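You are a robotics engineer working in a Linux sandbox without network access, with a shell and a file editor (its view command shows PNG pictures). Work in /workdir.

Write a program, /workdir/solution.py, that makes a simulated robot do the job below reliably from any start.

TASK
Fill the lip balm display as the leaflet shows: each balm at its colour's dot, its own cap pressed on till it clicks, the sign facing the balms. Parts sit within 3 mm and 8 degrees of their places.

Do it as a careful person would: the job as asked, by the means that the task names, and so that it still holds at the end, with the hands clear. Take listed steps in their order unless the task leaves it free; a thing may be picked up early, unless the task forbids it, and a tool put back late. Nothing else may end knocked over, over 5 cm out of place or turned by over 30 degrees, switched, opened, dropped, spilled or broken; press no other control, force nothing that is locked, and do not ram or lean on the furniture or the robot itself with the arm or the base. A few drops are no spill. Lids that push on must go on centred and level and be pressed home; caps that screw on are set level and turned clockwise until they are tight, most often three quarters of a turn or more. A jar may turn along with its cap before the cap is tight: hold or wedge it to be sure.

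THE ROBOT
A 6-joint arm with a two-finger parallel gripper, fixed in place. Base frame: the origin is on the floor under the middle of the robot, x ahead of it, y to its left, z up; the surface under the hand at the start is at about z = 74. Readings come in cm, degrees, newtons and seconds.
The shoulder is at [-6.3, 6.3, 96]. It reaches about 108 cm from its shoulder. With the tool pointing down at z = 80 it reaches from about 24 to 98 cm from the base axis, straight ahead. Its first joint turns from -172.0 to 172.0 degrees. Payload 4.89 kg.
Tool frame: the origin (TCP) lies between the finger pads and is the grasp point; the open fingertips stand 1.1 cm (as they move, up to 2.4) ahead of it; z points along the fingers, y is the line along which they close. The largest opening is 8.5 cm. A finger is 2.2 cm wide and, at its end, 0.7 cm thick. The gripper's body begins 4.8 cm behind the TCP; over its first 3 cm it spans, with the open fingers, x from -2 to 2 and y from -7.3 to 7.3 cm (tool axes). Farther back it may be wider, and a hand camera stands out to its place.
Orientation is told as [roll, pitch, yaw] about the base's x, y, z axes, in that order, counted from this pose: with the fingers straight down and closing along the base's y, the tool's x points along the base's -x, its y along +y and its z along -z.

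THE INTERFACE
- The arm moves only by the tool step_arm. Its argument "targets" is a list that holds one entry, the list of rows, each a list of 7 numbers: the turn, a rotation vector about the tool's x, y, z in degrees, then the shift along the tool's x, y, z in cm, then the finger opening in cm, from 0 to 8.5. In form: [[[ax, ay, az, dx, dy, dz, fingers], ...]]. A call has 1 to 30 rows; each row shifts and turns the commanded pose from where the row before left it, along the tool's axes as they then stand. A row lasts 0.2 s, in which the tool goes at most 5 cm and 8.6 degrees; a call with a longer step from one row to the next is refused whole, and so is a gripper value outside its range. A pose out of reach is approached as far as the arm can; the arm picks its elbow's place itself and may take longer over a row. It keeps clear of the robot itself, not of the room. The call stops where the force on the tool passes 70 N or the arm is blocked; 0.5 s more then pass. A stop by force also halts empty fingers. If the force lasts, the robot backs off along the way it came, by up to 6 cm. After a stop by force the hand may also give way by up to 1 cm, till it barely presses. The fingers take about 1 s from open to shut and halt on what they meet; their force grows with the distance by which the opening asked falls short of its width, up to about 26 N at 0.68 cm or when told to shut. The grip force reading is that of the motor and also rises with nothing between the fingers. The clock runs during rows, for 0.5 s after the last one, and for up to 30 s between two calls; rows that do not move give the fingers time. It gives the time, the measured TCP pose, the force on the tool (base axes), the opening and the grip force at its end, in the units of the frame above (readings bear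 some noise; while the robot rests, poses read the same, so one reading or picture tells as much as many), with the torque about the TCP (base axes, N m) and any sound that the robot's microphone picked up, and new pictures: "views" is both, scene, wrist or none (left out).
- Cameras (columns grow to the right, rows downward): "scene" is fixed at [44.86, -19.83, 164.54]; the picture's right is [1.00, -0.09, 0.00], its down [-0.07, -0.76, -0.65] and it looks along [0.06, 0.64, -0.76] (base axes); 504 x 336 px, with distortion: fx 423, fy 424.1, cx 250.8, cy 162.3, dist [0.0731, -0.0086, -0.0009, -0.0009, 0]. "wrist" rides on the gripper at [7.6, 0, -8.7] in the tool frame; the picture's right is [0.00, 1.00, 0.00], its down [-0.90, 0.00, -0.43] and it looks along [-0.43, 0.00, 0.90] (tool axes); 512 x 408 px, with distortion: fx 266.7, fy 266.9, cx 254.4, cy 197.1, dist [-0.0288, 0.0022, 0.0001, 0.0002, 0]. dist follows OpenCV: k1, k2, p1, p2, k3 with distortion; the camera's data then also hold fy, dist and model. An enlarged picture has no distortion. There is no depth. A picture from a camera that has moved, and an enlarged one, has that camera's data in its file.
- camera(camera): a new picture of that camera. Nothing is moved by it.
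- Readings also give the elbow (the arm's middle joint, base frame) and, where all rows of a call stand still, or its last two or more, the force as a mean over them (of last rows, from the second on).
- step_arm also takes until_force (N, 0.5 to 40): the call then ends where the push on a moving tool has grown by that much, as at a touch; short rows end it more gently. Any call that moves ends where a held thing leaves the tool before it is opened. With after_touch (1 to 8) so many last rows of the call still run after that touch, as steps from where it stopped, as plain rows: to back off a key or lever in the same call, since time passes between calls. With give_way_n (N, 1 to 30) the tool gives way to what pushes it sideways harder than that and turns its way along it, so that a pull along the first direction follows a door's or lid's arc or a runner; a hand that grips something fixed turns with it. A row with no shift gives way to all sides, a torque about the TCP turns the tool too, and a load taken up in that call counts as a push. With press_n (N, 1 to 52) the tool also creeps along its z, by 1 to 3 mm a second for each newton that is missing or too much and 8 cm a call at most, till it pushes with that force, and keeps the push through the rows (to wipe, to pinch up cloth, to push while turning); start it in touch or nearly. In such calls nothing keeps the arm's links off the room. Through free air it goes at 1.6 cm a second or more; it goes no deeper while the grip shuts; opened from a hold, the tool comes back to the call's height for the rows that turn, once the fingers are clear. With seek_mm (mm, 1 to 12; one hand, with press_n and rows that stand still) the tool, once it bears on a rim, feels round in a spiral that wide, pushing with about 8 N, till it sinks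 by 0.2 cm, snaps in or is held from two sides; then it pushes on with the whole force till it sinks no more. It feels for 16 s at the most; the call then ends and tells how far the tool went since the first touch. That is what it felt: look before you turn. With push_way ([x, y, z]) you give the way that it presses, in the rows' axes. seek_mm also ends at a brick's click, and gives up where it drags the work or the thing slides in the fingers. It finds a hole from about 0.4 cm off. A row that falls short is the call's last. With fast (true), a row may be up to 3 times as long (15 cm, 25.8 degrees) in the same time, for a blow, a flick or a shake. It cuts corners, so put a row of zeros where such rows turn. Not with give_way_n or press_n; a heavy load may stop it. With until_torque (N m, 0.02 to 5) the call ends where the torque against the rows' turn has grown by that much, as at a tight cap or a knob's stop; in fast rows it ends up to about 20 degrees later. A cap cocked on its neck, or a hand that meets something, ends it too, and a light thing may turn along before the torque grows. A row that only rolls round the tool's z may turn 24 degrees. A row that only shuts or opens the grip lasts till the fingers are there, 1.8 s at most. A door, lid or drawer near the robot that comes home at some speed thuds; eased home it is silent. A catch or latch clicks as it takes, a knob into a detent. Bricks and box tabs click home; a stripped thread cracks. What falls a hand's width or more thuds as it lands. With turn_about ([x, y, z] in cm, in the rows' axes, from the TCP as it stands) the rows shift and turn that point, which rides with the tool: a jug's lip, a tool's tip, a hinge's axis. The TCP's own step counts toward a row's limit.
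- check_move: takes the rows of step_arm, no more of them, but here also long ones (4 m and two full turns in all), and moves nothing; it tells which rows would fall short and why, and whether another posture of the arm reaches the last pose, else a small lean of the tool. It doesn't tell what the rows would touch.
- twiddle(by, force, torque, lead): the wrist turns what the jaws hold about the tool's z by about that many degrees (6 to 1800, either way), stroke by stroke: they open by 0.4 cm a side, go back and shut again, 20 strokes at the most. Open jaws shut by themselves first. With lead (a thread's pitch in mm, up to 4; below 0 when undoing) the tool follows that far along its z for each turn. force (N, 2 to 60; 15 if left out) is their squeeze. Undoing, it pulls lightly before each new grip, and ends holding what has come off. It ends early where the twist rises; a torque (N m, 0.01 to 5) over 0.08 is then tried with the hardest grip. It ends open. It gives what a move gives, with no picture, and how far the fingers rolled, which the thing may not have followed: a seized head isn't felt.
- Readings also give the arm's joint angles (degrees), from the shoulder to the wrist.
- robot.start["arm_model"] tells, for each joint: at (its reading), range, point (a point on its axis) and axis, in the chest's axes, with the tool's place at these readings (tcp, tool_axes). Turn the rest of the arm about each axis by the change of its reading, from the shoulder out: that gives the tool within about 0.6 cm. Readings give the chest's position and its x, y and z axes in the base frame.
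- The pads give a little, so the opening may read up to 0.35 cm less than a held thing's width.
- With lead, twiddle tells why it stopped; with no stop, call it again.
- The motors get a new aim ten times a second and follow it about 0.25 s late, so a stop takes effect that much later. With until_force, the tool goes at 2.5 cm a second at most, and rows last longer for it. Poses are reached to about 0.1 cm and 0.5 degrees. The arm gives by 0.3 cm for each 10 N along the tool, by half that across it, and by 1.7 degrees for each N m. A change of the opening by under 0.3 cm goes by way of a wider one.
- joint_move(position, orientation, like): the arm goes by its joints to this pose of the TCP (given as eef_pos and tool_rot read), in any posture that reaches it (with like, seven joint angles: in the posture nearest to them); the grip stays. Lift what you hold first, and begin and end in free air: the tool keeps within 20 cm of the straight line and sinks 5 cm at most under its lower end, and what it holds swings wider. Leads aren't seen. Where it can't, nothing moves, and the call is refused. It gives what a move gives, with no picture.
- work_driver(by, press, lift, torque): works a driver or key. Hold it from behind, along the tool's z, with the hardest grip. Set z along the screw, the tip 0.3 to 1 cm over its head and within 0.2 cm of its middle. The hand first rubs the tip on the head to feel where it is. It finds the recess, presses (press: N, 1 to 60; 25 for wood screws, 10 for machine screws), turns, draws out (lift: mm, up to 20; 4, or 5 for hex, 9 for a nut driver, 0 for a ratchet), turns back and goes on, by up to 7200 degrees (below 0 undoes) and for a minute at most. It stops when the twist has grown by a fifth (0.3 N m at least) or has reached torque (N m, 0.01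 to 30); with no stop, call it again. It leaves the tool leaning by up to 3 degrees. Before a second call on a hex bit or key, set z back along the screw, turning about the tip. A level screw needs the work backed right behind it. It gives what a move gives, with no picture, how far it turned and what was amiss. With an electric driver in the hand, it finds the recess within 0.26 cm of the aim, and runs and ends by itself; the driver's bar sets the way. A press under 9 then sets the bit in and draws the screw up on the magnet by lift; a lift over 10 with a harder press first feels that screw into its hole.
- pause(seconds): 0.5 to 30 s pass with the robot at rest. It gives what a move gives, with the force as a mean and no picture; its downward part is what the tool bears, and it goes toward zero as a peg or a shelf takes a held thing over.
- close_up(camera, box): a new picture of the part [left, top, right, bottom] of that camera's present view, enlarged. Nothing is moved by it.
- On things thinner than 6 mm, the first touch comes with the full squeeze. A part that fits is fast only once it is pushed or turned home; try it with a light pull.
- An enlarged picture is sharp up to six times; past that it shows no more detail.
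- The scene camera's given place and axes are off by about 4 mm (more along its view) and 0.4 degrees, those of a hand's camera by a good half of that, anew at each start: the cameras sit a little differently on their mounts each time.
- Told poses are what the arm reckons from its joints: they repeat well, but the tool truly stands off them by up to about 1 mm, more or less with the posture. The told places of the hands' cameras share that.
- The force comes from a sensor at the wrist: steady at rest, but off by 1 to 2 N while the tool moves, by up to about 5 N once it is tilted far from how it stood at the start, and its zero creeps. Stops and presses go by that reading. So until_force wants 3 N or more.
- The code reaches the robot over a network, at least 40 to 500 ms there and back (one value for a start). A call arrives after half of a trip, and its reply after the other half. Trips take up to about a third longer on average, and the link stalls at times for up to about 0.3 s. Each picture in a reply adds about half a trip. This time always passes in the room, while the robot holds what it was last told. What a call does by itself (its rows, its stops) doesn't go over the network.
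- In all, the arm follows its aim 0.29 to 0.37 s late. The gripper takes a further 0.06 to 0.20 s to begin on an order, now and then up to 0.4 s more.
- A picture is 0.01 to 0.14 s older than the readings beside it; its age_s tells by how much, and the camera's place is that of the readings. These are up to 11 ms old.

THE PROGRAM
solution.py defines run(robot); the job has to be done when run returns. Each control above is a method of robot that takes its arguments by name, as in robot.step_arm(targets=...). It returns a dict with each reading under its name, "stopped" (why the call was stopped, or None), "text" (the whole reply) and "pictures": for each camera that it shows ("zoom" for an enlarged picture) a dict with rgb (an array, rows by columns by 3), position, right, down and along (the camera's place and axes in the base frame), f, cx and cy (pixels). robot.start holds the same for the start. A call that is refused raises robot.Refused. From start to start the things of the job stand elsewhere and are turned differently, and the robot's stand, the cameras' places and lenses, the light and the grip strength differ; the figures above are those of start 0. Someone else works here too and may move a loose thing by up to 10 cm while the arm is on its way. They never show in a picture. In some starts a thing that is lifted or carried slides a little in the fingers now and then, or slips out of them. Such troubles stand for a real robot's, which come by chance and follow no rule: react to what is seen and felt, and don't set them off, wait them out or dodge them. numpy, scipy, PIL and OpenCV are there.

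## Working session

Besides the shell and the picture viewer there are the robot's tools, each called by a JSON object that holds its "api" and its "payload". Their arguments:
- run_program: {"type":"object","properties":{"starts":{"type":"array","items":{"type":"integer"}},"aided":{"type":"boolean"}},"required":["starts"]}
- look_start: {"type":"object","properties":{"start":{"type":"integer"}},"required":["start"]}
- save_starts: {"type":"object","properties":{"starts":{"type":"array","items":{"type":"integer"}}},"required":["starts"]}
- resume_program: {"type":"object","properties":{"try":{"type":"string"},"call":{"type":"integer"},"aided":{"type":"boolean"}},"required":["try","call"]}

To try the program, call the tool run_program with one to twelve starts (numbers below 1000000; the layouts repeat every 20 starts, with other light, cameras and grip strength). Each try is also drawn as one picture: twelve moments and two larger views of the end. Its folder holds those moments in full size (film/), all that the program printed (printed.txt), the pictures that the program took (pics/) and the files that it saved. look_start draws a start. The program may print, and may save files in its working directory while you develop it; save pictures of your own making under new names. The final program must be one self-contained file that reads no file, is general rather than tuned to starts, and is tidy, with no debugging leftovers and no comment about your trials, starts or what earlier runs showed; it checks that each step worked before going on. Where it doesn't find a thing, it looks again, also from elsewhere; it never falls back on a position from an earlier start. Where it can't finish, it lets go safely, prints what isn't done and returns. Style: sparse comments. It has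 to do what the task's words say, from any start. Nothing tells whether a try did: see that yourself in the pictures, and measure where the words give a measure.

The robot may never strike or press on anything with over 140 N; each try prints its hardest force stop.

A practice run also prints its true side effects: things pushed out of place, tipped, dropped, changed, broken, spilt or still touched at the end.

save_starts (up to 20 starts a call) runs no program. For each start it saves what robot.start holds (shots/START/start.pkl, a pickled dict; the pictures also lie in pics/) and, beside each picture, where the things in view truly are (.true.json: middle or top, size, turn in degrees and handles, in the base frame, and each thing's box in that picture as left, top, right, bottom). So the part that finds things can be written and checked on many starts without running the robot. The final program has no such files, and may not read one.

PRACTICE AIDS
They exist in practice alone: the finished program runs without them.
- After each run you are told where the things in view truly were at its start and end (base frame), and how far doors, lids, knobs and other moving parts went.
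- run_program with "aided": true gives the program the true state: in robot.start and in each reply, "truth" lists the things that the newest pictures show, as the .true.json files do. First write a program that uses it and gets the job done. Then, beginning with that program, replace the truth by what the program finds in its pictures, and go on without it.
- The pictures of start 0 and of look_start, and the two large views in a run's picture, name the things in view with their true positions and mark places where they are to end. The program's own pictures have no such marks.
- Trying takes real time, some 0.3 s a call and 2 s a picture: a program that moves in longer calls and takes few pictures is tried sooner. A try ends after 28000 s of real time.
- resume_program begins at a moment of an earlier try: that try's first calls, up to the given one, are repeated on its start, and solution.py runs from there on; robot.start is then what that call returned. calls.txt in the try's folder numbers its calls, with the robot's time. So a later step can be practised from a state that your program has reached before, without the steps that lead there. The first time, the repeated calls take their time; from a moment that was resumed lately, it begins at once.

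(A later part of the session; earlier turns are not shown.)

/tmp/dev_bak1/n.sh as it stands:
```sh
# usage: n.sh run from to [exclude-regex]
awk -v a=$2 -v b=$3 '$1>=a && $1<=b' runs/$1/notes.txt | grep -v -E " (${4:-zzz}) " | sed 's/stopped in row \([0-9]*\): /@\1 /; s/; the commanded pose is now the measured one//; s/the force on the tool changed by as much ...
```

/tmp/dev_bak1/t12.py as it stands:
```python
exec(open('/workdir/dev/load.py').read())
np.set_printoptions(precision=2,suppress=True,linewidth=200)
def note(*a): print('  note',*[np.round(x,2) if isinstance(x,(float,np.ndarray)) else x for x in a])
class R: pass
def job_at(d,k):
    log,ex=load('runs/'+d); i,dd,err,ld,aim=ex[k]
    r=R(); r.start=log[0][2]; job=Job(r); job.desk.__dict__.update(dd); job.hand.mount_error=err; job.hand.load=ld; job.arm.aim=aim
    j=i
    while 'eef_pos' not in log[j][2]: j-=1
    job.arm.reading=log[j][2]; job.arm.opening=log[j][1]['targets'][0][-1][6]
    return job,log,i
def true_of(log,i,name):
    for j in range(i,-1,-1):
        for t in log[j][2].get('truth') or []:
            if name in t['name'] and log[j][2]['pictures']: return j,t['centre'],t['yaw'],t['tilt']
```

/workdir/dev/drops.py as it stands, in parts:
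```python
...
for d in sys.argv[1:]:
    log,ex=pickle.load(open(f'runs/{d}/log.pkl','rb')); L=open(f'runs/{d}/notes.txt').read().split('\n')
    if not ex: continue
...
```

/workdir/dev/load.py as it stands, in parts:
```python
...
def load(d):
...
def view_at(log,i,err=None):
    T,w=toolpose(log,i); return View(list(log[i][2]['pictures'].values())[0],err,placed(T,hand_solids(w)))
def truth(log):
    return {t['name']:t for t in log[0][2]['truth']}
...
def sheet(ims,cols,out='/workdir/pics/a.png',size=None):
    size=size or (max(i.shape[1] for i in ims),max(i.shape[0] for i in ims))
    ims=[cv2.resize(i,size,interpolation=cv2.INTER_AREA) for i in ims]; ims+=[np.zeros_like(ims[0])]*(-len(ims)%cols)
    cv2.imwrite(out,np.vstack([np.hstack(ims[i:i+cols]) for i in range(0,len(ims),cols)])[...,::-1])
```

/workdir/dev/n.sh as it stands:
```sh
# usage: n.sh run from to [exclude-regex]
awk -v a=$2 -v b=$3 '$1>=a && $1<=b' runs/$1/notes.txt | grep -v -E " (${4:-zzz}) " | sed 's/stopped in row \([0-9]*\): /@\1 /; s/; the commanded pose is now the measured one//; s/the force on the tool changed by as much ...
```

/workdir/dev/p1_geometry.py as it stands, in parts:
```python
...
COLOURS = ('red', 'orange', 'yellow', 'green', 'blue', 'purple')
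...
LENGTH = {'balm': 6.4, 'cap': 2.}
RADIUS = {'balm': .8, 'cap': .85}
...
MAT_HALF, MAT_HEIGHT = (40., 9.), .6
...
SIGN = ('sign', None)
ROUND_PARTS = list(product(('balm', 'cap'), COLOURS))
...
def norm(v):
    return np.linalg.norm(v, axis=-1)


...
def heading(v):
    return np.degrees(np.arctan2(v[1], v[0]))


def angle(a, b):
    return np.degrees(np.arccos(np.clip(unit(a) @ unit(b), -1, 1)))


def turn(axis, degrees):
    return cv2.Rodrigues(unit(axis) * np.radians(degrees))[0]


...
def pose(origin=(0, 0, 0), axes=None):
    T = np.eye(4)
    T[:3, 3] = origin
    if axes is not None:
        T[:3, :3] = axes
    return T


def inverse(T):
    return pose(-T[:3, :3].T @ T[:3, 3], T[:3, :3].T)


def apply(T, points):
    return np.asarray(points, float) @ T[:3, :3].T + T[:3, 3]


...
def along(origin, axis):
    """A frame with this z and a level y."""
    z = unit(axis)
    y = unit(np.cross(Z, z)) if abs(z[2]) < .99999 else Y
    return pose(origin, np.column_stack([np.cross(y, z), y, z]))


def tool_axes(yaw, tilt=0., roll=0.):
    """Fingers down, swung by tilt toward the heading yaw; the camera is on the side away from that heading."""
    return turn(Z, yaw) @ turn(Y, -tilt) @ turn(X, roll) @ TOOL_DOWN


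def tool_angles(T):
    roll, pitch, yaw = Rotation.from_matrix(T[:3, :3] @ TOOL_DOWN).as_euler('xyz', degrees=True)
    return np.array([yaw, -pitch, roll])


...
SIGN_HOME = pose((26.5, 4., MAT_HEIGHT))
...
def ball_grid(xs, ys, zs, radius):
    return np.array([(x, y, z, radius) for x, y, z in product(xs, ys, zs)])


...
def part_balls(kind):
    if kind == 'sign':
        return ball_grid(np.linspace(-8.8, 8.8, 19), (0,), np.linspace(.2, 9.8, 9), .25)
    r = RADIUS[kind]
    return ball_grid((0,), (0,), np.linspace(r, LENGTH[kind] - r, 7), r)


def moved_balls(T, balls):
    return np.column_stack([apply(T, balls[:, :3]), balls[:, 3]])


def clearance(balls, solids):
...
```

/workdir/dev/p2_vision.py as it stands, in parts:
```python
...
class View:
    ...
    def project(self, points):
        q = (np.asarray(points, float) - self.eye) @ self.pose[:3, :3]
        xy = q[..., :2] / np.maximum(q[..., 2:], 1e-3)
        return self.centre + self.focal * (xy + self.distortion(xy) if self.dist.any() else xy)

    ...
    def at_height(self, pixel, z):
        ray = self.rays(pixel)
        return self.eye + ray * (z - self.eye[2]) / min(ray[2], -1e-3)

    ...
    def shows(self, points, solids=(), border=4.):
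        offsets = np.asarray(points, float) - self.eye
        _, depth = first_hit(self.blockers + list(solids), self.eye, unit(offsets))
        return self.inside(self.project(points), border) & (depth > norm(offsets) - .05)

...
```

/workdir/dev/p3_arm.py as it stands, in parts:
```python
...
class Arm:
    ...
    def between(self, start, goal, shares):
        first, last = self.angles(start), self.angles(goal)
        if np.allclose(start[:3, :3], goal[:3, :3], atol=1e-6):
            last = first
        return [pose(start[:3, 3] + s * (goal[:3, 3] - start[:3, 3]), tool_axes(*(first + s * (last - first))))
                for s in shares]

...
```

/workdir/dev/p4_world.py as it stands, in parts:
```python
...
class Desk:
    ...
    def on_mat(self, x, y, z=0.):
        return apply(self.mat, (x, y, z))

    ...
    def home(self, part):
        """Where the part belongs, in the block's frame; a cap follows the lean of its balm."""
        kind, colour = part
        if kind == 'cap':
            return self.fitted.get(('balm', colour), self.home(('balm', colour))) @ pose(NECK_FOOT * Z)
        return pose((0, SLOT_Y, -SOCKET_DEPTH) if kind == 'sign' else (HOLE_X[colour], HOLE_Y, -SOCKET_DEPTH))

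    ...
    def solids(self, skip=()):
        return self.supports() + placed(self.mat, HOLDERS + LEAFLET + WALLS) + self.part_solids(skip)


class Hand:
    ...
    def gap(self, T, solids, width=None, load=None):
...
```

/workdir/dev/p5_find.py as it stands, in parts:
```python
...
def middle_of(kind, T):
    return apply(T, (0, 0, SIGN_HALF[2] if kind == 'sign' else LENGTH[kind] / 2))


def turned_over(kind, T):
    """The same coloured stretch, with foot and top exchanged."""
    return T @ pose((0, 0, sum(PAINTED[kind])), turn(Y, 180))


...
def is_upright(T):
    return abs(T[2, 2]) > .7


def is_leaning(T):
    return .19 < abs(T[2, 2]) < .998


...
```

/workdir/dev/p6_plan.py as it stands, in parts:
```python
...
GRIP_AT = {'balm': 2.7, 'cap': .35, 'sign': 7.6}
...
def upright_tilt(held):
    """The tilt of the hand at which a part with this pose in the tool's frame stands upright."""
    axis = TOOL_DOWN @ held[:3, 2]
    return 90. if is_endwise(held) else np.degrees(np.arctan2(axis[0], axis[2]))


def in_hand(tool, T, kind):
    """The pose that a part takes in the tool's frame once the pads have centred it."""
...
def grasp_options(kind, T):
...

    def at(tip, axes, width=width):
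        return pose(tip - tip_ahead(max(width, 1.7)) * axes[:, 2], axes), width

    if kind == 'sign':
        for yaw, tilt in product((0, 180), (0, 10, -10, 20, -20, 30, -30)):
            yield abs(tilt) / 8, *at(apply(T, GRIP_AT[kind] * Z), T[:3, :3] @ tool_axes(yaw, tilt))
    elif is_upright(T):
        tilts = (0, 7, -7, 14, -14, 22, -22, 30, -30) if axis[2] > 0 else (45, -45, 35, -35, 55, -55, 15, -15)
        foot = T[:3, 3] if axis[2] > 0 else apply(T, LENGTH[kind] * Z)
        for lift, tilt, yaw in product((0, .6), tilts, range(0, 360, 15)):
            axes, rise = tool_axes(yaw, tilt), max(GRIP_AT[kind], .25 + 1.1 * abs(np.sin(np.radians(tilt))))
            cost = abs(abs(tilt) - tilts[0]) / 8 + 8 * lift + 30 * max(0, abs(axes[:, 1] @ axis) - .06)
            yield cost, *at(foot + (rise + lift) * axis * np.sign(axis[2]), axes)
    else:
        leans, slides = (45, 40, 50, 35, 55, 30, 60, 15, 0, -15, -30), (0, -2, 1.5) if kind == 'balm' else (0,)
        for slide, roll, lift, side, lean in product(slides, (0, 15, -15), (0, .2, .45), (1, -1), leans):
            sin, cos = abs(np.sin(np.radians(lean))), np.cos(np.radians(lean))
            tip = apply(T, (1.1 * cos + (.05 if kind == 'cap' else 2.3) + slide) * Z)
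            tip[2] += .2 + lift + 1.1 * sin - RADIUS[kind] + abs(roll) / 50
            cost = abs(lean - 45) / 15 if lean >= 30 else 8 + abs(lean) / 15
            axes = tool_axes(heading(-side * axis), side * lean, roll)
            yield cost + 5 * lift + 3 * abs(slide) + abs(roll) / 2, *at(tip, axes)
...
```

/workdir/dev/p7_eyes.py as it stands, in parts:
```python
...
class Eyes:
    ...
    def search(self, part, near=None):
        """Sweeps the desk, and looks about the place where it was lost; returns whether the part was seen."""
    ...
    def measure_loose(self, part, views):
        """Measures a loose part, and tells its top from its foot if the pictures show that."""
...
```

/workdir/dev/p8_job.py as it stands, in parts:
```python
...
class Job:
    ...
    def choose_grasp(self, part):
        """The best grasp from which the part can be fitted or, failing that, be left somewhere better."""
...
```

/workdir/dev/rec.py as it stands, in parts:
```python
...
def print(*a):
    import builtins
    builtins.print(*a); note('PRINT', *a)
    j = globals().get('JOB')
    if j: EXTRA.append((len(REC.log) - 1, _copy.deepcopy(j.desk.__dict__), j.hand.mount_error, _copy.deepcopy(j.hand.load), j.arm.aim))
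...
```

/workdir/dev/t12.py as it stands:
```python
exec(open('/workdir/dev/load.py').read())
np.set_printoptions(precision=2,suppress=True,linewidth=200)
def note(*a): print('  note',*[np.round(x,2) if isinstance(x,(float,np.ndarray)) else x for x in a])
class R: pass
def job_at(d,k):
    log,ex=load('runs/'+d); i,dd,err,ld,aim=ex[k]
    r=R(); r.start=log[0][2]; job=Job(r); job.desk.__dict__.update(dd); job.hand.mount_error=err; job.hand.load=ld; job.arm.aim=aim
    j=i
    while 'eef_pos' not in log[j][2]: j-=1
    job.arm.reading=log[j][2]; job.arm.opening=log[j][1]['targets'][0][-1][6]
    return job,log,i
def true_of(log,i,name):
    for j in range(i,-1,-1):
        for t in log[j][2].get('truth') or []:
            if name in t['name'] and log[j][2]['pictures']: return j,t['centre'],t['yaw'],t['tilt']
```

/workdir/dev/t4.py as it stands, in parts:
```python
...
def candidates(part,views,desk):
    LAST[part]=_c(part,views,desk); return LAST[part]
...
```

```bash
cd /workdir && cat > dev/t13.py <<'E'
exec(open('/workdir/dev/t12.py').read())
def case(d,call,part,idx,far=()):
    log,ex=load('runs/'+d); k=max(j for j,e in enumerate(ex) if e[0]<=call)
    job,log,i=job_at(d,k); desk=job.desk; desk.loose.pop(part,None); job.hand.load=None
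    name={'balm':'%s lip balm','cap':'%s balm cap'}[part[0]]%part[1]
    print(d,part,'true',true_of(log,idx[-1],name))
    V=lambda ii:[view_at(log,j,job.hand.mount_error) for j in ii if log[j][2]['pictures']]
    for ii in ([far] if far else [])+[idx]:
        t=time.time(); c=candidates(part,V(ii),desk)
        print('  ',len(V(ii)),'views',[(round(v,2),middle_of(part[0],T).round(2).tolist(),round(angle(T[:3,2],Z))) for v,T in c[:3]],'%.1fs'%(time.time()-t))
    desk.loose[part]=c[0][1]; job.eyes.measure_loose(part,V(idx)); t=time.time()
    job.arm.opening=job.arm.reading['width']=3.2
    try:
        g=job.choose_grasp(part); print('   grasp',tool_angles(g.pose),g.opening,'tilt',upright_tilt(in_hand(g.pose,desk.loose[part],part[0])),'%.1fs'%(time.time()-t))
    except Trouble as e: print('   ',e,'%.1fs'%(time.time()-t))
if __name__=='__main__':
  case('012_start35',109,('balm','orange'),[119,121],range(110,117))
  case('012_start36',324,('cap','yellow'),[336,338],range(325,334))
  case('012_start36',342,('cap','yellow'),[354,356,360,365])
E
python3 dev/t13.py; sh dev/n.sh 012_start35 221 240 'block|load'; sh dev/n.sh 012_start37 690 712 'block|load'; cat dev/t4.py
```

```text
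012_start35 ('balm', 'orange') true (121, [39.5, 54.7, 79.7], -90.0, 33)
   3 views [(np.float64(0.49), [39.35, 55.75, 78.03], 95)] 0.9s
   2 views [(np.float64(0.76), [39.49, 54.77, 79.76], 32), (np.float64(0.52), [38.89, 55.41, 78.66], 84)] 0.9s
  note ends 1.68
  note examined ('balm', 'orange') 2 False [39.49 54.77 79.76] [-0.45  0.28  0.85]
   grasp [-30.  -0.   0.] 3.2 tilt -32.14236262337518 0.6s
012_start36 ('cap', 'yellow') true (338, [55.1, 27.3, 75.3], -143.0, 157)
   4 views [(np.float64(0.57), [55.06, 27.35, 74.99], 86), (np.float64(0.56), [55.12, 27.11, 75.21], 87), (np.float64(0.54), [55.08, 27.29, 75.1], 15)] 0.7s
   2 views [(np.float64(0.53), [55.11, 27.36, 75.48], 31), (np.float64(0.5), [55.29, 27.16, 75.06], 80), (np.float64(0.42), [55.02, 27.19, 75.07], 0)] 0.2s
  note ends [(np.float32(1.3056078), np.True_), (np.float32(0.8811956), np.True_)]
  note examined ('cap', 'yellow') 2 True [55.1  27.35 75.47] [ 0.31  0.41 -0.86]
   grasp [-120.  -45.    0.] 3.3 tilt 165.66887296699593 5.8s
012_start36 ('cap', 'yellow') true (365, [55.1, 27.3, 75.3], -143.0, 157)
   4 views [(np.float64(0.56), [55.11, 27.25, 75.33], 22), (np.float64(0.48), [55.22, 27.1, 75.07], 84), (np.float64(0.45), [54.95, 27.06, 75.14], 0)] 0.7s
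  note ends [(np.float32(1.3117721), np.True_), (np.float32(1.5020257), np.True_), (np.float32(1.3638397), np.True_), (np.float32(1.0319275), np.True_)]
  note examined ('cap', 'yellow') 4 True [55.11 27.24 75.34] [ 0.27  0.26 -0.93]
   grasp [ 45. -35.   0.] 3.3 tilt 122.79857460618335 11.0s
221 t436 PRINT setback: injected drop
228 t448 survey 3 ()
231 t460 ends 2.56
231 t460 examined (balm purple) True False [60.74 55.28 75.29] [-0.85 0.53 -0.02]
233 t464 ends 2.35
233 t464 examined (balm purple) True False [60.72 55.18 75.42] [-0.85 0.53 -0.01]
233 t464 PRINT setback: no way to take the purple balm
234 t468 PRINT setback: no way to take the purple balm
237 t472 ends 1.01
237 t472 examined (balm orange) False None [40.38 55.53 78.47] [0.15 0.99 0.00]
239 t477 PRINT setback: the orange balm is not where it was
690 t1555 PRINT setback: injected drop
699 t1568 survey 4 (blue balm)
700 t1572 PRINT setback: no way to take the yellow cap
701 t1574 PRINT setback: no way to take the yellow cap
702 t1577 grasp (cap green) [15.00 -0.00 0.00] 3.30
706 t1582 ends ((0.04 True))
706 t1582 examined (cap green) True False [77.99 20.10 75.61] [0.00 -0.00 1.00]
709 t1590 feel False [-0.08 0.04 0.19] [-0.80 0.10 1.10]
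710 t1592 gripped 1.72 [-0.76 0.07 0.92]
exec(open('/workdir/dev/load.py').read())
CAL=pickle.load(open('dev/cal.pkl','rb'))
_c=candidates; LAST={}
def candidates(part,views,desk):
    LAST[part]=_c(part,views,desk); return LAST[part]
for d in sorted(CAL):
    log,ex=load(d); TR=truth(log); B,E=CAL[d]; t0=time.time()
    desk=Desk(); M=np.array(TR['header sign']['centre'][:2])-[21.55,-15.9]
    vs=[view_at(log,e[0],E) for e in ex if e[1]=='survey']
    xy,yaw,sc=fit_mat(vs,np.r_[M+1,74.6],-44,4,4)
    desk.mat=pose([*xy,74.05],turn(Z,yaw)); desk.block=B; desk.loose['sign',None]=desk.mat@SIGN_HOME
    out=[]; t0=time.time()
    def tr(kind,c): return TR[f'{c} lip balm' if kind=='balm' else f'{c} balm cap']
    def err(kind,c,T): return min(norm(middle_of(kind,P)-tr(kind,c)['centre']) for P in (T,turned_over(kind,T)))
    def rep(kind,c,T):
        t=tr(kind,c); L=LAST[kind,c]
        if T is None: return f'{c}{kind} MISSING {[round(l[0],2) for l in L]}'
        e=err(kind,c,T); bad=is_upright(T)!=(t['tilt']<45); sc=[v for v,P in L if P is T][0]
        rival=max([v for v,P in L if err(kind,c,P)>1.5]+[0])
        return f"{c[0]}{kind[0]}:{e:.1f}/{sc:.2f}"+(f'({rival:.2f})' if rival else '')+(f'!POSE' if bad else '')+('!!FAR' if e>1 else '')
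    parts=list(product(('balm','cap'),COLOURS)); F=locate(parts,vs,desk); desk.loose.update(F)
    print(d,' '.join(rep(*p,F.get(p)) for p in parts),round(time.time()-t0,1)); t0=time.time()
    o=[]
    for e in ex:
        if e[1]!='part': continue
        p=e[2:]; o.append(rep(*p,locate([p],[view_at(log,e[0],E)],desk).get(p)))
    print('     ',' '.join(o),round(time.time()-t0,1))
```

```bash
cd /workdir && python3 - <<'E'
def sub(f,a,b,n=1):
    s=open('dev/'+f).read(); assert s.count(a)==1,(f,a,s.count(a)); open('dev/'+f,'w').write(s.replace(a,b))
sub('p6_plan.py','''        tilts = (0, 7, -7, 14, -14, 22, -22, 30, -30) if axis[2] > 0 else (45, -45, 35, -35, 55, -55, 15, -15)
        foot = T[:3, 3] if axis[2] > 0 else apply(T, LENGTH[kind] * Z)
        for lift, tilt, yaw in product((0, .6), tilts, range(0, 360, 15)):
            axes, rise = tool_axes(yaw, tilt), max(GRIP_AT[kind], .25 + 1.1 * abs(np.sin(np.radians(tilt))))
            cost = abs(abs(tilt) - tilts[0]) / 8 + 8 * lift + 30 * max(0, abs(axes[:, 1] @ axis) - .06)
            yield cost, *at(foot + (rise + lift) * axis * np.sign(axis[2]), axes)
''','''        tilts = (0, 7, -7, 14, -14, 22, -22, 30, -30) if axis[2] > 0 else (45, -45, 35, -35, 55, -55, 22, -22, 0)
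        foot, up = (T[:3, 3], axis) if axis[2] > 0 else (apply(T, LENGTH[kind] * Z), -axis)
        for lift, tilt, yaw in product((0, .6), tilts, range(0, 360, 15)):
            axes, rise = tool_axes(yaw, tilt), max(GRIP_AT[kind], .25 + 1.1 * abs(np.sin(np.radians(tilt))))
            askew = max(0, abs(axes[:, 1] @ up) - .06)
            cost = abs(angle(-axes[:, 2], up) - tilts[0]) / 8 + 8 * lift + 30 * askew
            yield cost, *at(foot + (rise + lift) * up, axes)
''')
E
cat > dev/t14.py <<'E'
exec(open('/workdir/dev/t12.py').read())
def note(*a): pass
rng=np.random.default_rng(int(sys.argv[1]))
RUNS=['009_start20','009_start21','009_start22','009_start23','009_start26','009_start27','009_start29','009_start31','009_start34']
JOBS={}
def fresh(kind):
    d=RUNS[rng.integers(len(RUNS))]
    if d not in JOBS:
        log,ex=pickle.load(open(f'runs/{d}/log.pkl','rb')); JOBS[d]=log[0][2],ex[-1][1]
    r=R(); r.start=dict(JOBS[d][0]); r.start['pictures']={k:dict(v,rgb=np.zeros((408,512,3),np.uint8)) for k,v in r.start['pictures'].items()}
    job=Job(r); desk=job.desk; desk.mat,desk.block=JOBS[d][1]['mat'],JOBS[d][1]['block']; desk.loose[SIGN]=desk.mat@SIGN_HOME
    n=rng.integers(6); part=kind,COLOURS[n]
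    for p in ROUND_PARTS[:ROUND_PARTS.index(part)]: desk.fitted[p]=desk.home(p)
    job.arm.opening=3.2; job.arm.reading=dict(job.arm.reading,width=3.2); job.arm.aim=pose(desk.on_mat(0,-15,25),tool_axes(45))
    return job,part,d
def lying(kind,c,yaw):
    a=turn(Z,yaw)@X; return along(c-a*LENGTH[kind]/2,a)
def sample(job,kind,where):
    desk=job.desk; r=RADIUS[kind]; my=heading(desk.mat[:3,0]); by=heading(desk.block[:3,0]); U=rng.uniform
    for _ in range(3000):
        if where=='leaflet': c,yaw=desk.on_mat(U(-25,17),U(7,9)),my+rng.normal()*(5 if kind=='balm' else 40)
        if where=='side': c,yaw=apply(desk.block,(U(-12,12),rng.choice([-1,1])*U(4.7,5.3),0)),by+rng.normal()*(5 if kind=='balm' else 40)
        if where=='top': c,yaw=apply(desk.block,(U(-11,11),U(-3.8,3.8),r)),U(0,360)
        if where=='rack': c,yaw=desk.on_mat(U(-37,-15),U(-6,5.5)),my+rng.normal()*(5 if kind=='balm' else 40)
        if where=='sign': c,yaw=desk.on_mat(U(17,36),U(1.5,8)),my+rng.normal()*(10 if kind=='balm' else 60)
        if where=='wall': c,yaw=desk.on_mat(rng.choice([-1,1])*U(30,45),U(17.8,18.2)),my+rng.normal()*(3 if kind=='balm' else 40)
        if where!='top':
            m=apply(inverse(desk.mat),c); c[2]=desk.height+r+MAT_HEIGHT*(abs(m[:2])<MAT_HALF).all()
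        T=lying(kind,c,yaw+180*rng.integers(2)); g=clearance(moved_balls(T,part_balls(kind)),desk.solids()[2:])
        if -.02<g<(.4 if where!='sign' else 3): return T
for kind in ('balm','cap'):
  for where in sys.argv[3:] or ('leaflet','side','top','rack','sign','wall'):
    out=[]; t0=time.time()
    for _ in range(int(sys.argv[2])):
        job,part,d=fresh(kind); T=sample(job,kind,where)
        if T is None: continue
        job.desk.loose[part]=T; c=apply(inverse(job.desk.block if where in('top','side') else job.desk.mat),middle_of(kind,T))
        try:
            g=job.choose_grasp(part); a=tool_angles(g.pose); out.append('%.0f/%.0f/%.1f'%(a[1],a[2],g.opening))
        except Trouble: out.append('XX(%.0f,%.1f)'%(c[0],c[1]))
    print(kind,where,' '.join(out),'%.0fs'%(time.time()-t0),flush=True)
E
timeout 570 python3 dev/t14.py 0 8
```

```text
balm leaflet 15/0/8.1 15/0/8.1 15/-0/7.3 15/-0/8.1 15/0/8.1 15/0/8.1 15/0/8.1 15/-0/8.1 13s
balm side 30/-0/3.2 -0/0/8.1 -0/0/8.1 -0/0/8.1 -0/0/8.1 -30/0/8.1 -0/0/8.1 -0/0/8.1 16s
balm top 45/0/3.2 30/0/3.2 45/0/3.2 -0/0/3.2 15/0/3.2 -45/-0/3.2 45/0/3.2 -15/0/2.4 7s
balm rack -15/0/8.1 -0/0/8.1 -0/0/8.1 -30/0/3.2 30/0/8.1 XX(-30,-0.2) 30/-0/8.1 -15/0/8.1 19s
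balm sign 30/-0/3.2 XX(28,6.7) -0/0/8.1 XX(25,7.9) XX(21,7.5) XX(27,7.7) 30/0/8.1 XX(26,6.3) 16s
balm wall XX(-45,18.0) 30/0/8.1 30/0/8.1 30/0/8.1 XX(35,17.9) XX(-42,17.8) 30/-0/8.1 XX(-32,17.9) 10s
cap leaflet 15/-0/4.2 15/0/4.2 15/-0/3.7 15/0/3.7 30/-0/3.3 15/0/4.2 15/0/3.7 15/-0/2.9 22s
cap side -0/0/4.2 -0/0/3.7 -60/15/3.3 -0/0/3.7 -0/0/3.7 -0/0/3.7 -0/0/4.2 -0/0/3.7 17s
cap top -0/0/3.3 45/0/3.3 -30/0/3.3 -0/0/3.3 -45/0/3.3 -0/0/4.1 -15/0/3.7 -0/0/4.1 22s
cap rack XX(-35,0.0) 30/0/4.2 XX(-18,-0.0) -0/0/4.2 -0/0/4.2 -0/0/4.1 -0/0/4.1 -0/0/3.7 29s
cap sign XX(24,6.3) XX(24,5.9) 30/-0/3.7 15/-0/4.2 -0/0/4.1 XX(23,5.8) 40/-15/3.3 -0/0/3.8 33s
cap wall XX(-39,18.1) 30/0/3.2 30/0/4.0 XX(36,18.0) XX(-44,17.9) XX(32,17.8) 30/-0/3.3 30/0/3.7 16s
```

```bash
cd /workdir && sed -i "s/+('!!FAR' if e>1 else '')/+('!!FAR' if e>1 else '')+('!LEAN' if is_leaning(T) else '')/" dev/t4.py && timeout 500 python3 dev/t4.py 2>&1 | cut -c1-230; cat > /tmp/t.py <<'E'
exec(open('/workdir/dev/t12.py').read())
def note(*a): pass
bad=0
for st in range(60):
    r=R(); r.start=pickle.load(open(f'shots/{st}/start.pkl','rb')); job=Job(r); hand=job.hand; v=job.eyes.first_views[0]
    TR={t['name']:t for t in json.load(open(glob.glob(f'shots/{st}/pics/000_scene*.true.json')[0]))['things']}
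    job.desk.mat=pose([*(np.array(TR['header sign']['centre'][:2])-[21.55,-15.9]),74],turn(Z,-45))
    centre=np.r_[v.at_height(v.centre,83)[:2],74.6]; o=[]
    for by in (0,-25,25):
        facing=heading(centre-hand.arm.kinematics.base)+by; T=pose(hand.arm.kinematics.base*(1,1,0)+turn(Z,facing)@(47,0,105),tool_axes(facing,32))
        o.append(min(hand.gap(P,job.desk.solids()) for P in hand.arm.between(hand.arm.aim,T,np.linspace(0,1,10))))
    if min(o)<8: print(st,np.round(o,1),hand.arm.kinematics.base,r.start['eef_pos'])
print('done')
E
python3 /tmp/t.py
```

```text
runs/006_start11 rb:0.2/0.79(0.50) ob:0.1/0.69(0.65) yb:0.2/0.82(0.66) gb:0.2/0.87(0.63) bb:0.2/0.74(0.52) pb:0.2/0.68(0.56) rc:0.2/0.82 oc:0.2/0.79(0.48) yc:0.1/0.78(0.68) gc:0.2/0.79 bc:0.1/0.62(0.40) pc:0.1/0.72(0.48) 11.8
      rb:0.2/0.73 rb:0.1/0.77 rb:0.1/0.76 rb:0.1/0.81 yb:0.1/0.71 gb:0.2/0.86 gb:0.1/0.87 gb:0.1/0.83 gb:0.1/0.90 bb:0.1/0.77 oc:0.1/0.82 yc:0.1/0.82 yc:0.1/0.84 yc:0.1/0.82 yc:0.0/0.81 gc:0.1/0.78 pc:0.1/0.74 2.2
runs/006_start18 rb:0.2/0.71(0.44) ob:0.1/0.70(0.59) yb:0.1/0.79(0.57) gb:0.2/0.71(0.69) bb:0.1/0.62(0.56) pb:0.2/0.84(0.60) rc:0.1/0.74(0.59) oc:0.2/0.78 yc:0.2/0.77(0.64) gc:0.1/0.78 bc:0.2/0.57(0.42) pc:0.2/0.73 10.2
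      rb:0.1/0.68 yb:0.1/0.70 gb:0.1/0.78 gb:0.1/0.82 gb:0.2/0.76 gb:0.1/0.78 bb:0.1/0.65 pb:0.2/0.84 pb:0.1/0.85 pb:0.1/0.81 pb:0.2/0.88 oc:0.1/0.85 gc:0.2/0.81 pc:0.2/0.73 pc:0.1/0.80 pc:0.2/0.70 pc:0.2/0.70 2.0
runs/007_start0 rb:0.1/0.84(0.53) ob:0.2/0.65(0.63) yb:0.2/0.80(0.59) gb:0.1/0.75(0.57) bb:0.1/0.72(0.60) pb:0.2/0.73(0.61) rc:0.0/0.84(0.49) oc:0.0/0.78(0.45) yc:0.2/0.78(0.62) gc:0.0/0.80(0.45) bc:0.1/0.62(0.67) pc:0.1/0.78 15.3
      rb:0.1/0.82 rb:0.1/0.83 rb:0.1/0.81 rb:0.1/0.83(0.41) ob:0.2/0.66 gb:0.1/0.59 pb:0.2/0.72(0.49) rc:0.1/0.84 oc:0.1/0.83 oc:0.0/0.81 oc:0.0/0.78 oc:0.1/0.80 yc:0.1/0.83 bc:0.1/0.70 1.8
runs/007_start16 rb:0.1/0.80(0.55) ob:0.1/0.70(0.62) yb:0.1/0.82(0.56) gb:0.1/0.86(0.62) bb:0.1/0.71(0.47) pb:0.1/0.69(0.56) rc:0.1/0.82(0.46) oc:0.1/0.79 yc:0.0/0.76(0.57) gc:0.1/0.76 bc:0.1/0.78(0.51) pc:0.1/0.72(0.54) 10.6
      ob:0.1/0.66 gb:0.1/0.86 gb:0.0/0.89 gb:0.1/0.81 gb:0.1/0.85 pb:0.1/0.67 rc:0.1/0.85 yc:0.1/0.75 gc:0.0/0.83 gc:0.0/0.80 gc:0.0/0.68 gc:0.0/0.63 bc:0.1/0.80 1.8
runs/007_start17 rb:0.1/0.71(0.57) ob:0.1/0.84(0.56) yb:0.2/0.80(0.57) gb:0.1/0.63(0.60) bb:0.1/0.76(0.67) pb:0.1/0.86(0.63) rc:0.1/0.76(0.60) oc:0.1/0.76 yc:0.1/0.76(0.55) gc:0.2/0.75(0.42) bc:0.1/0.68(0.59) pc:0.1/0.70 12.5
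      ob:0.1/0.83 ob:0.1/0.87 ob:0.0/0.82 ob:0.1/0.89 gb:0.1/0.59 pb:0.1/0.81 pb:0.1/0.85 pb:0.1/0.88 pb:0.1/0.86 rc:0.1/0.82 yc:0.1/0.77 bc:0.1/0.67 pc:0.1/0.67 pc:0.1/0.70 pc:0.0/0.71 pc:0.0/0.77 2.0
runs/007_start2 rb:0.1/0.75(0.54) ob:0.1/0.68(0.60) yb:0.1/0.80(0.59) gb:0.1/0.71(0.66) bb:0.1/0.66(0.53) pb:0.1/0.64(0.61) rc:0.1/0.81(0.59) oc:0.1/0.76(0.41) yc:0.2/0.73(0.61) gc:0.2/0.75(0.49) bc:0.1/0.80 pc:0.1/0.73(0.46) 11.3
      rb:0.1/0.66 yb:0.1/0.75(0.47) bb:0.1/0.74 oc:0.1/0.78 gc:0.0/0.71 gc:0.1/0.76 gc:0.1/0.69 gc:0.1/0.81 pc:0.1/0.80 1.3
runs/007_start5 rb:0.2/0.83(0.64) ob:0.1/0.79(0.64) yb:0.3/0.83(0.58) gb:0.2/0.66(0.63) bb:0.1/0.78(0.53) pb:0.2/0.71(0.54) rc:0.2/0.81(0.48) oc:0.3/0.79(0.51) yc:0.2/0.79(0.55) gc:0.3/0.76(0.51) bc:0.2/0.83(0.62) pc:0.2/0.74(0.49
      ob:0.1/0.73(0.45) gb:0.1/0.65 pb:0.2/0.67 rc:0.2/0.79 rc:0.2/0.81 rc:0.1/0.75 rc:0.1/0.84 oc:0.2/0.77 oc:0.2/0.78 oc:0.3/0.79 oc:0.2/0.79 yc:0.2/0.83 bc:0.3/0.84 1.5
runs/007_start9 rb:0.1/0.63(0.65) ob:0.1/0.67(0.60) yb:0.1/0.61(0.60) gb:0.1/0.57(0.62) bb:0.1/0.72(0.57) pb:0.2/0.70(0.58) rc:0.1/0.80 oc:0.1/0.73 yc:0.1/0.77 gc:0.1/0.77 bc:0.1/0.69(0.62) pc:0.1/0.78(0.53) 10.0
      rb:0.1/0.83 rb:0.1/0.84 rb:0.1/0.80 rb:0.1/0.84 yb:0.1/0.76(0.42) bb:0.1/0.65 rc:0.1/0.83 rc:0.1/0.81 rc:0.1/0.73 rc:0.1/0.81 oc:0.1/0.76 gc:0.1/0.78 pc:0.1/0.83 1.7
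24 [2.7 2.7 2.7] [ 5.99  0.   96.02] [54.42, 18.85, 100.88]
26 [3.6 3.6 3.6] [ 6.02  0.01 96.  ] [45.16, 36.16, 108.91]
35 [5.6 5.6 5.6] [ 6.01  0.01 95.98] [36.22, 49.48, 109.44]
44 [6.2 6.1 6.2] [ 5.99  0.01 96.02] [35.25, 39.28, 105.34]
53 [3. 3. 3.] [ 6.    0.01 96.  ] [52.14, 20.55, 101.91]
done
```

```bash
cd /workdir && cat > dev/t15.py <<'E'
exec(open('/workdir/dev/t12.py').read())
def note(*a): pass
import re
ds=[d for d in sorted(os.listdir('runs')) if d[:3] in sys.argv[1].split(',') and os.path.exists(f'runs/{d}/log.pkl')]
for d in ds:
    L=open(f'runs/{d}/notes.txt').read() if os.path.exists(f'runs/{d}/notes.txt') else ''
    m=re.search(r'(\d+) t\d+ survey (\d+)',L)
    if not m: continue
    job,log,i=job_at(d,0); desk=job.desk; job.hand.load=None; desk.fitted.clear(); desk.loose={SIGN:desk.mat@SIGN_HOME}
    if 'truth' not in log[0][2]: continue
    TR=truth(log); idx=[j for j in range(1,int(m[1])) if log[j][0]=='camera'][-int(m[2]):]
    vs=[view_at(log,j,job.hand.mount_error) for j in idx]; out=[]
    for c in COLOURS:
        tr={k:TR.get(f'{c} lip balm' if k=='balm' else f'{c} balm cap') for k in ('balm','cap')}
        if None in tr.values(): continue
        C={k:[(v,min(norm(middle_of(k,P)-tr[k]['centre']) for P in (T,turned_over(k,T)))<1.2 and is_upright(T)==(tr[k]['tilt']<45),T) for v,T in candidates((k,c),vs,desk)]+[(.4,False,None)] for k in tr}
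        P=[(a[0]+b[0],a[1] and b[1],a,b) for a in C['balm'] for b in C['cap'] if a[2] is None or b[2] is None or norm(a[2][:2,3]-b[2][:2,3])>4]
        g=max([p for p in P if p[1]] or [(0,0,(0,),(0,))],key=lambda p:p[0]); w=max([p for p in P if not p[1]],key=lambda p:p[0])
        def desc(k,a):
            if a[2] is None: return '-'
            o='balm' if k=='cap' else 'cap'; mid=middle_of(k,a[2])
            return ('ok' if a[1] else 'own' if norm(mid-tr[k]['centre'])<4 else 'twin' if norm(mid-tr[o]['centre'])<4 else 'else')+('L' if is_leaning(a[2]) else '')+'%.2f'%a[0]
        out.append('%s %.2f'%(c[0],g[0]-w[0])+('[%.2f %.2f | %s %s]'%(g[2][0],g[3][0],desc('balm',w[2]),desc('cap',w[3])) if g[0]-w[0]<.1 else ''))
    print(d,len(vs),'  '.join(out),flush=True)
E
timeout 570 python3 dev/t15.py 009,012
```

```text
009_start20 4 r 0.14  o 0.16  y 0.16  g 0.10[0.76 0.74 | ok0.76 own0.65]  b 0.05[0.76 0.56 | ok0.76 own0.51]  p 0.19
009_start21 4 r 0.20  o 0.08[0.70 0.77 | ok0.70 own0.69]  y 0.18  g 0.08[0.62 0.79 | ok0.62 own0.71]  b 0.06[0.80 0.66 | ok0.80 own0.61]  p 0.16
009_start22 4 r 0.13  o 0.13  y 0.12  g 0.29  b 0.18  p 0.13
009_start23 4 r 0.23  o 0.19  y 0.20  g 0.07[0.78 0.77 | ok0.78 own0.70]  b 0.15  p 0.07[0.68 0.66 | ok0.68 own0.58]
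009_start26 4 r 0.07[0.69 0.79 | ok0.69 own0.72]  o 0.12  y 0.17  g 0.07[0.58 0.72 | ok0.58 own0.65]  b 0.18  p 0.09[0.68 0.65 | ok0.68 own0.56]
009_start27 4 r -0.80[0.00 0.00 | - -]  o -1.09[0.00 0.00 | ok0.69 -]  y -0.80[0.00 0.00 | - -]  g -1.08[0.00 0.00 | ok0.68 -]  b -0.80[0.00 0.00 | - -]  p 0.04[0.48 0.59 | okL0.48 own0.55]
009_start29 4 r 0.25  o 0.11  y 0.15  g 0.09[0.65 0.81 | ok0.65 own0.72]  b 0.05[0.72 0.69 | ok0.72 own0.64]  p 0.13
009_start31 4 r 0.18  o 0.12  y 0.26  g 0.10[0.87 0.83 | ok0.87 own0.73]  b 0.06[0.76 0.74 | ok0.76 own0.67]  p 0.08[0.73 0.70 | ok0.73 own0.62]
009_start34 4 r 0.29  o 0.09[0.80 0.68 | ok0.80 own0.60]  y 0.09[0.79 0.78 | ok0.79 own0.69]  g 0.16  b 0.09[0.76 0.71 | ok0.76 own0.62]  p 0.21
012_start25 4 r 0.22  o 0.20  y 0.18  g 0.14  b 0.17  p 0.10
012_start28 4 r 0.18  o 0.15  y 0.21  g 0.09[0.66 0.77 | ok0.66 own0.68]  b 0.10  p 0.11
012_start30 4 r 0.18  o 0.11  y 0.19  g 0.10[0.69 0.78 | ok0.69 own0.69]  b 0.04[0.44 0.65 | - ok0.65]  p 0.15
012_start32 4 r 0.08[0.79 0.78 | ok0.79 own0.69]  o 0.10[0.77 0.81 | ok0.77 own0.71]  y 0.22  g 0.05[0.69 0.75 | ok0.69 own0.70]  b 0.17  p 0.14
012_start35 4 r 0.19  o 0.07[0.71 0.75 | ok0.71 own0.68]  y 0.15  g 0.07[0.71 0.78 | ok0.71 own0.70]  b 0.11  p 0.19
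012_start36 4 r 0.21  o 0.15  y 0.08[0.78 0.74 | ok0.78 own0.66]  g 0.15  b 0.12  p 0.00[0.68 0.40 | ok0.68 -]
012_start37 4 r 0.10  o 0.03[0.67 0.77 | ok0.67 own0.74]  y 0.08[0.77 0.79 | ok0.77 own0.71]  g 0.03[0.73 0.80 | ok0.73 own0.76]  b 0.04[0.83 0.64 | ok0.83 own0.61]  p 0.19
012_start38 4 r 0.16  o 0.09[0.68 0.79 | ok0.68 own0.70]  y 0.10[0.82 0.78 | ok0.82 own0.68]  g 0.05[0.67 0.76 | ok0.67 own0.72]  b 0.09[0.76 0.66 | ok0.76 own0.57]  p 0.19
```

```bash
cd /workdir && grep -H -E "survey|mat |height|calibrated" runs/009_start27/notes.txt | cut -c1-200; grep -H survey runs/012_start3[06]/notes.txt | head -4| cut -c1-200; python3 - <<'E'
exec(open('/workdir/dev/load.py').read())
ims=[]
for d in ('009_start27','012_start30','012_start36'):
    log,ex=load('runs/'+d); idx=[j for j in range(1,16) if log[j][0]=='camera']; print(d,idx)
    for j in (idx[-4],idx[-1]): ims.append(list(log[j][2]['pictures'].values())[0]['rgb'])
sheet([ims[i] for i in (0,2,4,1,3,5)],3)
E
```

```text
runs/009_start27/notes.txt:0 t0 mat [56.43 18.58] -45.44 0.05
runs/009_start27/notes.txt:8 t16 mat [61.49 50.52] -44.69 0.05
runs/009_start27/notes.txt:17 t35 mat again [60.49 49.94] -44.85 0.14
runs/009_start27/notes.txt:30 t61 calibrated 6 0.01 [0.06 0.13 0.41]
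runs/009_start27/notes.txt:30 t61 height 74.07
runs/009_start27/notes.txt:30 t61 mat again [60.49 50.27] -44.85 0.14
runs/009_start27/notes.txt:30 t61 survey 4 ()
runs/012_start30/notes.txt:23 t52 survey 4 ()
runs/012_start36/notes.txt:23 t47 survey 4 ()
runs/012_start36/notes.txt:46 t95 survey 4 (purple cap)
runs/012_start36/notes.txt:298 t550 survey 4 (purple cap)
009_start27 [2, 4, 6, 11, 13, 15]
012_start30 [2, 4, 6, 8, 10]
012_start36 [2, 5, 7, 9, 11]
```

View /workdir/pics/a.png

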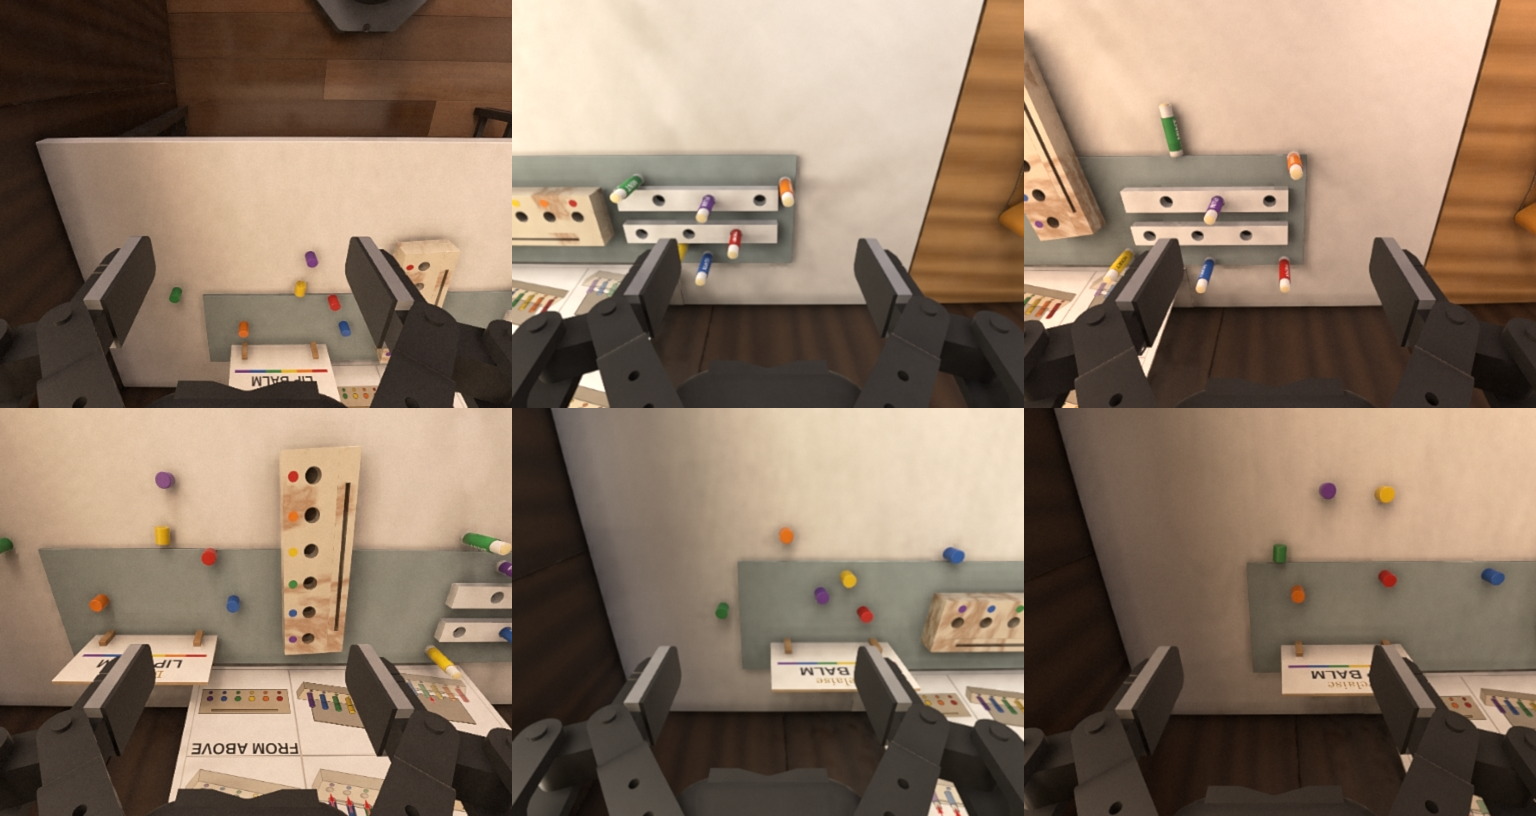

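```bash
cd /workdir && cat > dev/t16.py <<'E'
exec(open('/workdir/dev/t12.py').read())
import re
for d in [d for d in sorted(os.listdir('runs')) if d[:3] in sys.argv[1].split(',') and os.path.exists(f'runs/{d}/log.pkl')]:
    L=open(f'runs/{d}/notes.txt').read() if os.path.exists(f'runs/{d}/notes.txt') else ''
    m=re.search(r'(\d+) t\d+ survey (\d+)',L)
    if not m: continue
    job,log,i=job_at(d,0); desk=job.desk; TR=truth(log); idx=[j for j in range(1,int(m[1])) if log[j][0]=='camera']
    vs=[view_at(log,j,job.hand.mount_error) for j in idx]; out=[]
    for c in COLOURS:
        t=TR.get(f'{c} balm cap'); 
        if not t: continue
        p=np.array(t['centre'])[None]+ball_grid((-.3,0,.3),(-.3,0,.3),(-.3,.3),0)[:,:3]
        rgb=np.vstack([v.sample('rgb',v.project(p))[v.shows(p,desk.solids(ROUND_PARTS))] for v in vs]); mt=np.concatenate([v.sample(c,v.project(p))[v.shows(p,desk.solids(ROUND_PARTS))] for v in vs])
        h,s,v=cv2.cvtColor(np.median(rgb,0).astype(np.float32)[None,None],cv2.COLOR_RGB2HSV)[0,0]; out.append('%3.0f/%.2f/%.2f'%(h,s,mt.mean()))
    p=apply(desk.mat,ball_grid(range(-40,41,5),(-25,-30),(0,),0)[:,:3]); w=np.median(np.vstack([v.sample('rgb',v.project(p))[v.shows(p)] for v in vs]),0)
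    print(d[4:],' '.join(out),'desk',(w/w[1]).round(2))
E
python3 dev/t16.py 009,012
```

```text
start20   5/0.83/1.00  24/0.87/1.00  42/0.84/1.00 113/0.54/1.00 220/0.56/0.85 297/0.48/1.00 desk [1.12 1.   0.87]
start21   5/0.80/1.00  26/0.84/0.98  45/0.81/1.00 114/0.51/1.00 219/0.59/0.92 288/0.50/0.99 desk [1.07 1.   0.93]
start22   6/0.80/1.00  25/0.86/1.00  46/0.79/1.00 112/0.51/1.00 217/0.58/1.00 291/0.46/1.00 desk [1.06 1.   0.91]
start23   4/0.76/1.00  25/0.87/1.00  42/0.84/1.00 109/0.49/1.00 221/0.57/0.99 285/0.43/0.90 desk [1.1  1.   0.92]
start26   7/0.80/1.00  28/0.88/1.00  47/0.84/1.00 115/0.49/1.00 217/0.64/1.00 286/0.48/0.98 desk [1.04 1.   0.9 ]
start27 nan/nan/nan nan/nan/nan nan/nan/nan nan/nan/nan nan/nan/nan 306/0.43/0.67 desk [1.42 1.   0.65]
start29   5/0.83/1.00  26/0.88/0.99  46/0.86/1.00 112/0.57/1.00 217/0.62/0.97 290/0.48/1.00 desk [1.06 1.   0.9 ]
start31   4/0.82/1.00  25/0.89/1.00  43/0.85/1.00 115/0.54/1.00 218/0.59/0.97 288/0.51/0.89 desk [nan nan nan]
start34   5/0.80/1.00  25/0.80/0.94  46/0.79/1.00 108/0.54/1.00 218/0.57/1.00 297/0.45/1.00 desk [1.07 1.   0.89]
start25   5/0.79/1.00  26/0.88/1.00  44/0.85/1.00 112/0.53/1.00 219/0.58/1.00 288/0.47/0.99 desk [1.07 1.   0.87]
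start28   5/0.80/1.00  24/0.83/0.96  45/0.80/1.00 114/0.50/0.97 220/0.55/0.97 289/0.49/1.00 desk [1.04 1.   0.9 ]
start30   5/0.77/1.00  24/0.84/0.98  45/0.83/1.00 114/0.50/1.00 218/0.56/0.98 291/0.47/0.94 desk [1.08 1.   0.9 ]
start32   4/0.77/1.00  23/0.87/1.00  44/0.84/1.00 115/0.52/1.00 221/0.59/1.00 284/0.51/1.00 desk [1.1  1.   0.92]
start35   5/0.82/1.00  22/0.82/1.00  42/0.87/1.00 110/0.57/1.00 221/0.55/0.98 297/0.51/1.00 desk [1.13 1.   0.87]
start36   5/0.85/1.00  23/0.90/1.00  40/0.87/1.00 105/0.55/1.00 218/0.55/1.00 308/0.50/0.81 desk [1.18 1.   0.84]
start37   5/0.79/1.00  26/0.88/1.00  46/0.84/1.00 118/0.52/1.00 219/0.59/1.00 291/0.48/1.00 desk [1.06 1.   0.88]
start38   5/0.78/1.00  26/0.88/1.00  45/0.86/1.00 122/0.50/1.00 219/0.57/0.98 294/0.46/1.00 desk [1.05 1.   0.89]
numpy/_core/fromnumeric.py:3860: RuntimeWarning: Mean of empty slice.
  return _methods._mean(a, axis=axis, dtype=dtype,
numpy/_core/_methods.py:136: RuntimeWarning: invalid value encountered in divide
  ret = um.true_divide(
/workdir/dev/t16.py:14: RuntimeWarning: Mean of empty slice.
  h,s,v=cv2.cvtColor(np.median(rgb,0).astype(np.float32)[None,None],cv2.COLOR_RGB2HSV)[0,0]; out.append('%3.0f/%.2f/%.2f'%(h,s,mt.mean()))
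numpy/_core/_methods.py:144: RuntimeWarning: invalid value encountered in divide
  ret = ret.dtype.type(ret / rcount)
```

```bash
cd /workdir && cat > /tmp/t.py <<'E'
exec(open('/workdir/dev/t12.py').read())
o=[]
for st in range(60):
    r=R(); r.start=pickle.load(open(f'shots/{st}/start.pkl','rb')); job=Job(r); v=job.eyes.first_views[1]
    TR={t['name']:t for t in json.load(open(glob.glob(f'shots/{st}/pics/000_scene*.true.json')[0]))['things']}
    M=pose([*(np.array(TR['header sign']['centre'][:2])-[21.55,-15.9]),74],turn(Z,-45))
    p=apply(M,ball_grid(range(-50,51,3),(-22,-26,-30),(0,),0)[:,:3]); s=v.sample('rgb',v.project(p))[v.shows(p)]
    if len(s)>3: w=np.median(s,0); o.append((round(w[0]/w[1],2),round(w[2]/w[1],2),round(w[1],2),st))
print(sorted((float(a),float(b),round(float(c),2),d) for a,b,c,d in np.array(o,float).round(2)))
E
python3 /tmp/t.py | tr -d "npfloat()" | sed 's/\.64//g' | cut -c1-1500
```

```text
[1.02, 0.92, 0.75, 50.0, 1.03, 0.92, 0.84, 28.0, 1.04, 0.92, 0.77, 22.0, 1.05, 0.87, 0.71, 26.0, 1.05, 0.9, 0.84, 0.0, 1.05, 0.91, 0.73, 9.0, 1.06, 0.86, 0.77, 45.0, 1.06, 0.87, 0.7, 12.0, 1.06, 0.87, 0.72, 37.0, 1.06, 0.9, 0.68, 29.0, 1.06, 0.9, 0.69, 4.0, 1.07, 0.85, 0, 38.0, 1.07, 0.86, 0.8, 25.0, 1.07, 0.88, 0.7, 5.0, 1.07, 0.88, 0.71, 41.0, 1.07, 0.88, 0.78, 18.0, 1.07, 0.89, 0, 53.0, 1.07, 0.89, 0.73, 43.0, 1.07, 0.89, 0.8, 34.0, 1.07, 0.92, 0.93, 30.0, 1.07, 0.93, 0.72, 58.0, 1.08, 0.85, 0.67, 1.0, 1.08, 0.85, 0.69, 52.0, 1.08, 0.85, 0.73, 10.0, 1.08, 0.87, 0.66, 39.0, 1.08, 0.87, 0.66, 51.0, 1.08, 0.87, 0.68, 7.0, 1.08, 0.88, 0.56, 46.0, 1.08, 0.89, 0.72, 21.0, 1.08, 0.9, 0.69, 42.0, 1.08, 0.91, 0.77, 19.0, 1.09, 0.84, 0.71, 8.0, 1.09, 0.87, 0.76, 44.0, 1.09, 0.88, 0.67, 33.0, 1.09, 0.89, 0.66, 2.0, 1.09, 0.89, 0.66, 17.0, 1.09, 0.89, 0.73, 59.0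, 1.09, 0.89, 0.83, 11.0, 1.09, 0.91, 0.79, 6.0, 1.1, 0.83, 0.78, 55.0, 1.1, 0.87, 0.67, 3.0, 1.1, 0.92, 0.63, 32.0, 1.1, 0.92, 0.78, 23.0, 1.1, 0.93, 0.63, 31.0, 1.11, 0.85, 0.66, 47.0, 1.11, 0.86, 0.75, 48.0, 1.11, 0.87, 0.68, 57.0, 1.11, 0.88, 0.66, 15.0, 1.12, 0.87, 0.67, 20.0, 1.12, 0.87, 0.67, 49.0, 1.12, 0.88, 0.63, 54.0, 1.12, 0.88, 0.72, 56.0, 1.12, 0.91, 0.7, 13.0, 1.13, 0.81, 0.66, 24.0, 1.13, 0.85, 0.71, 14.0, 1.13, 0.86, 0, 35.0, 1.13, 0.92, 0.73, 16.0, 1.14, 0.84, 0.69, 40.0, 1.15, 0.85, 0.79, 27.0, 1.2, 0.82, 0.74, 36.0]
```

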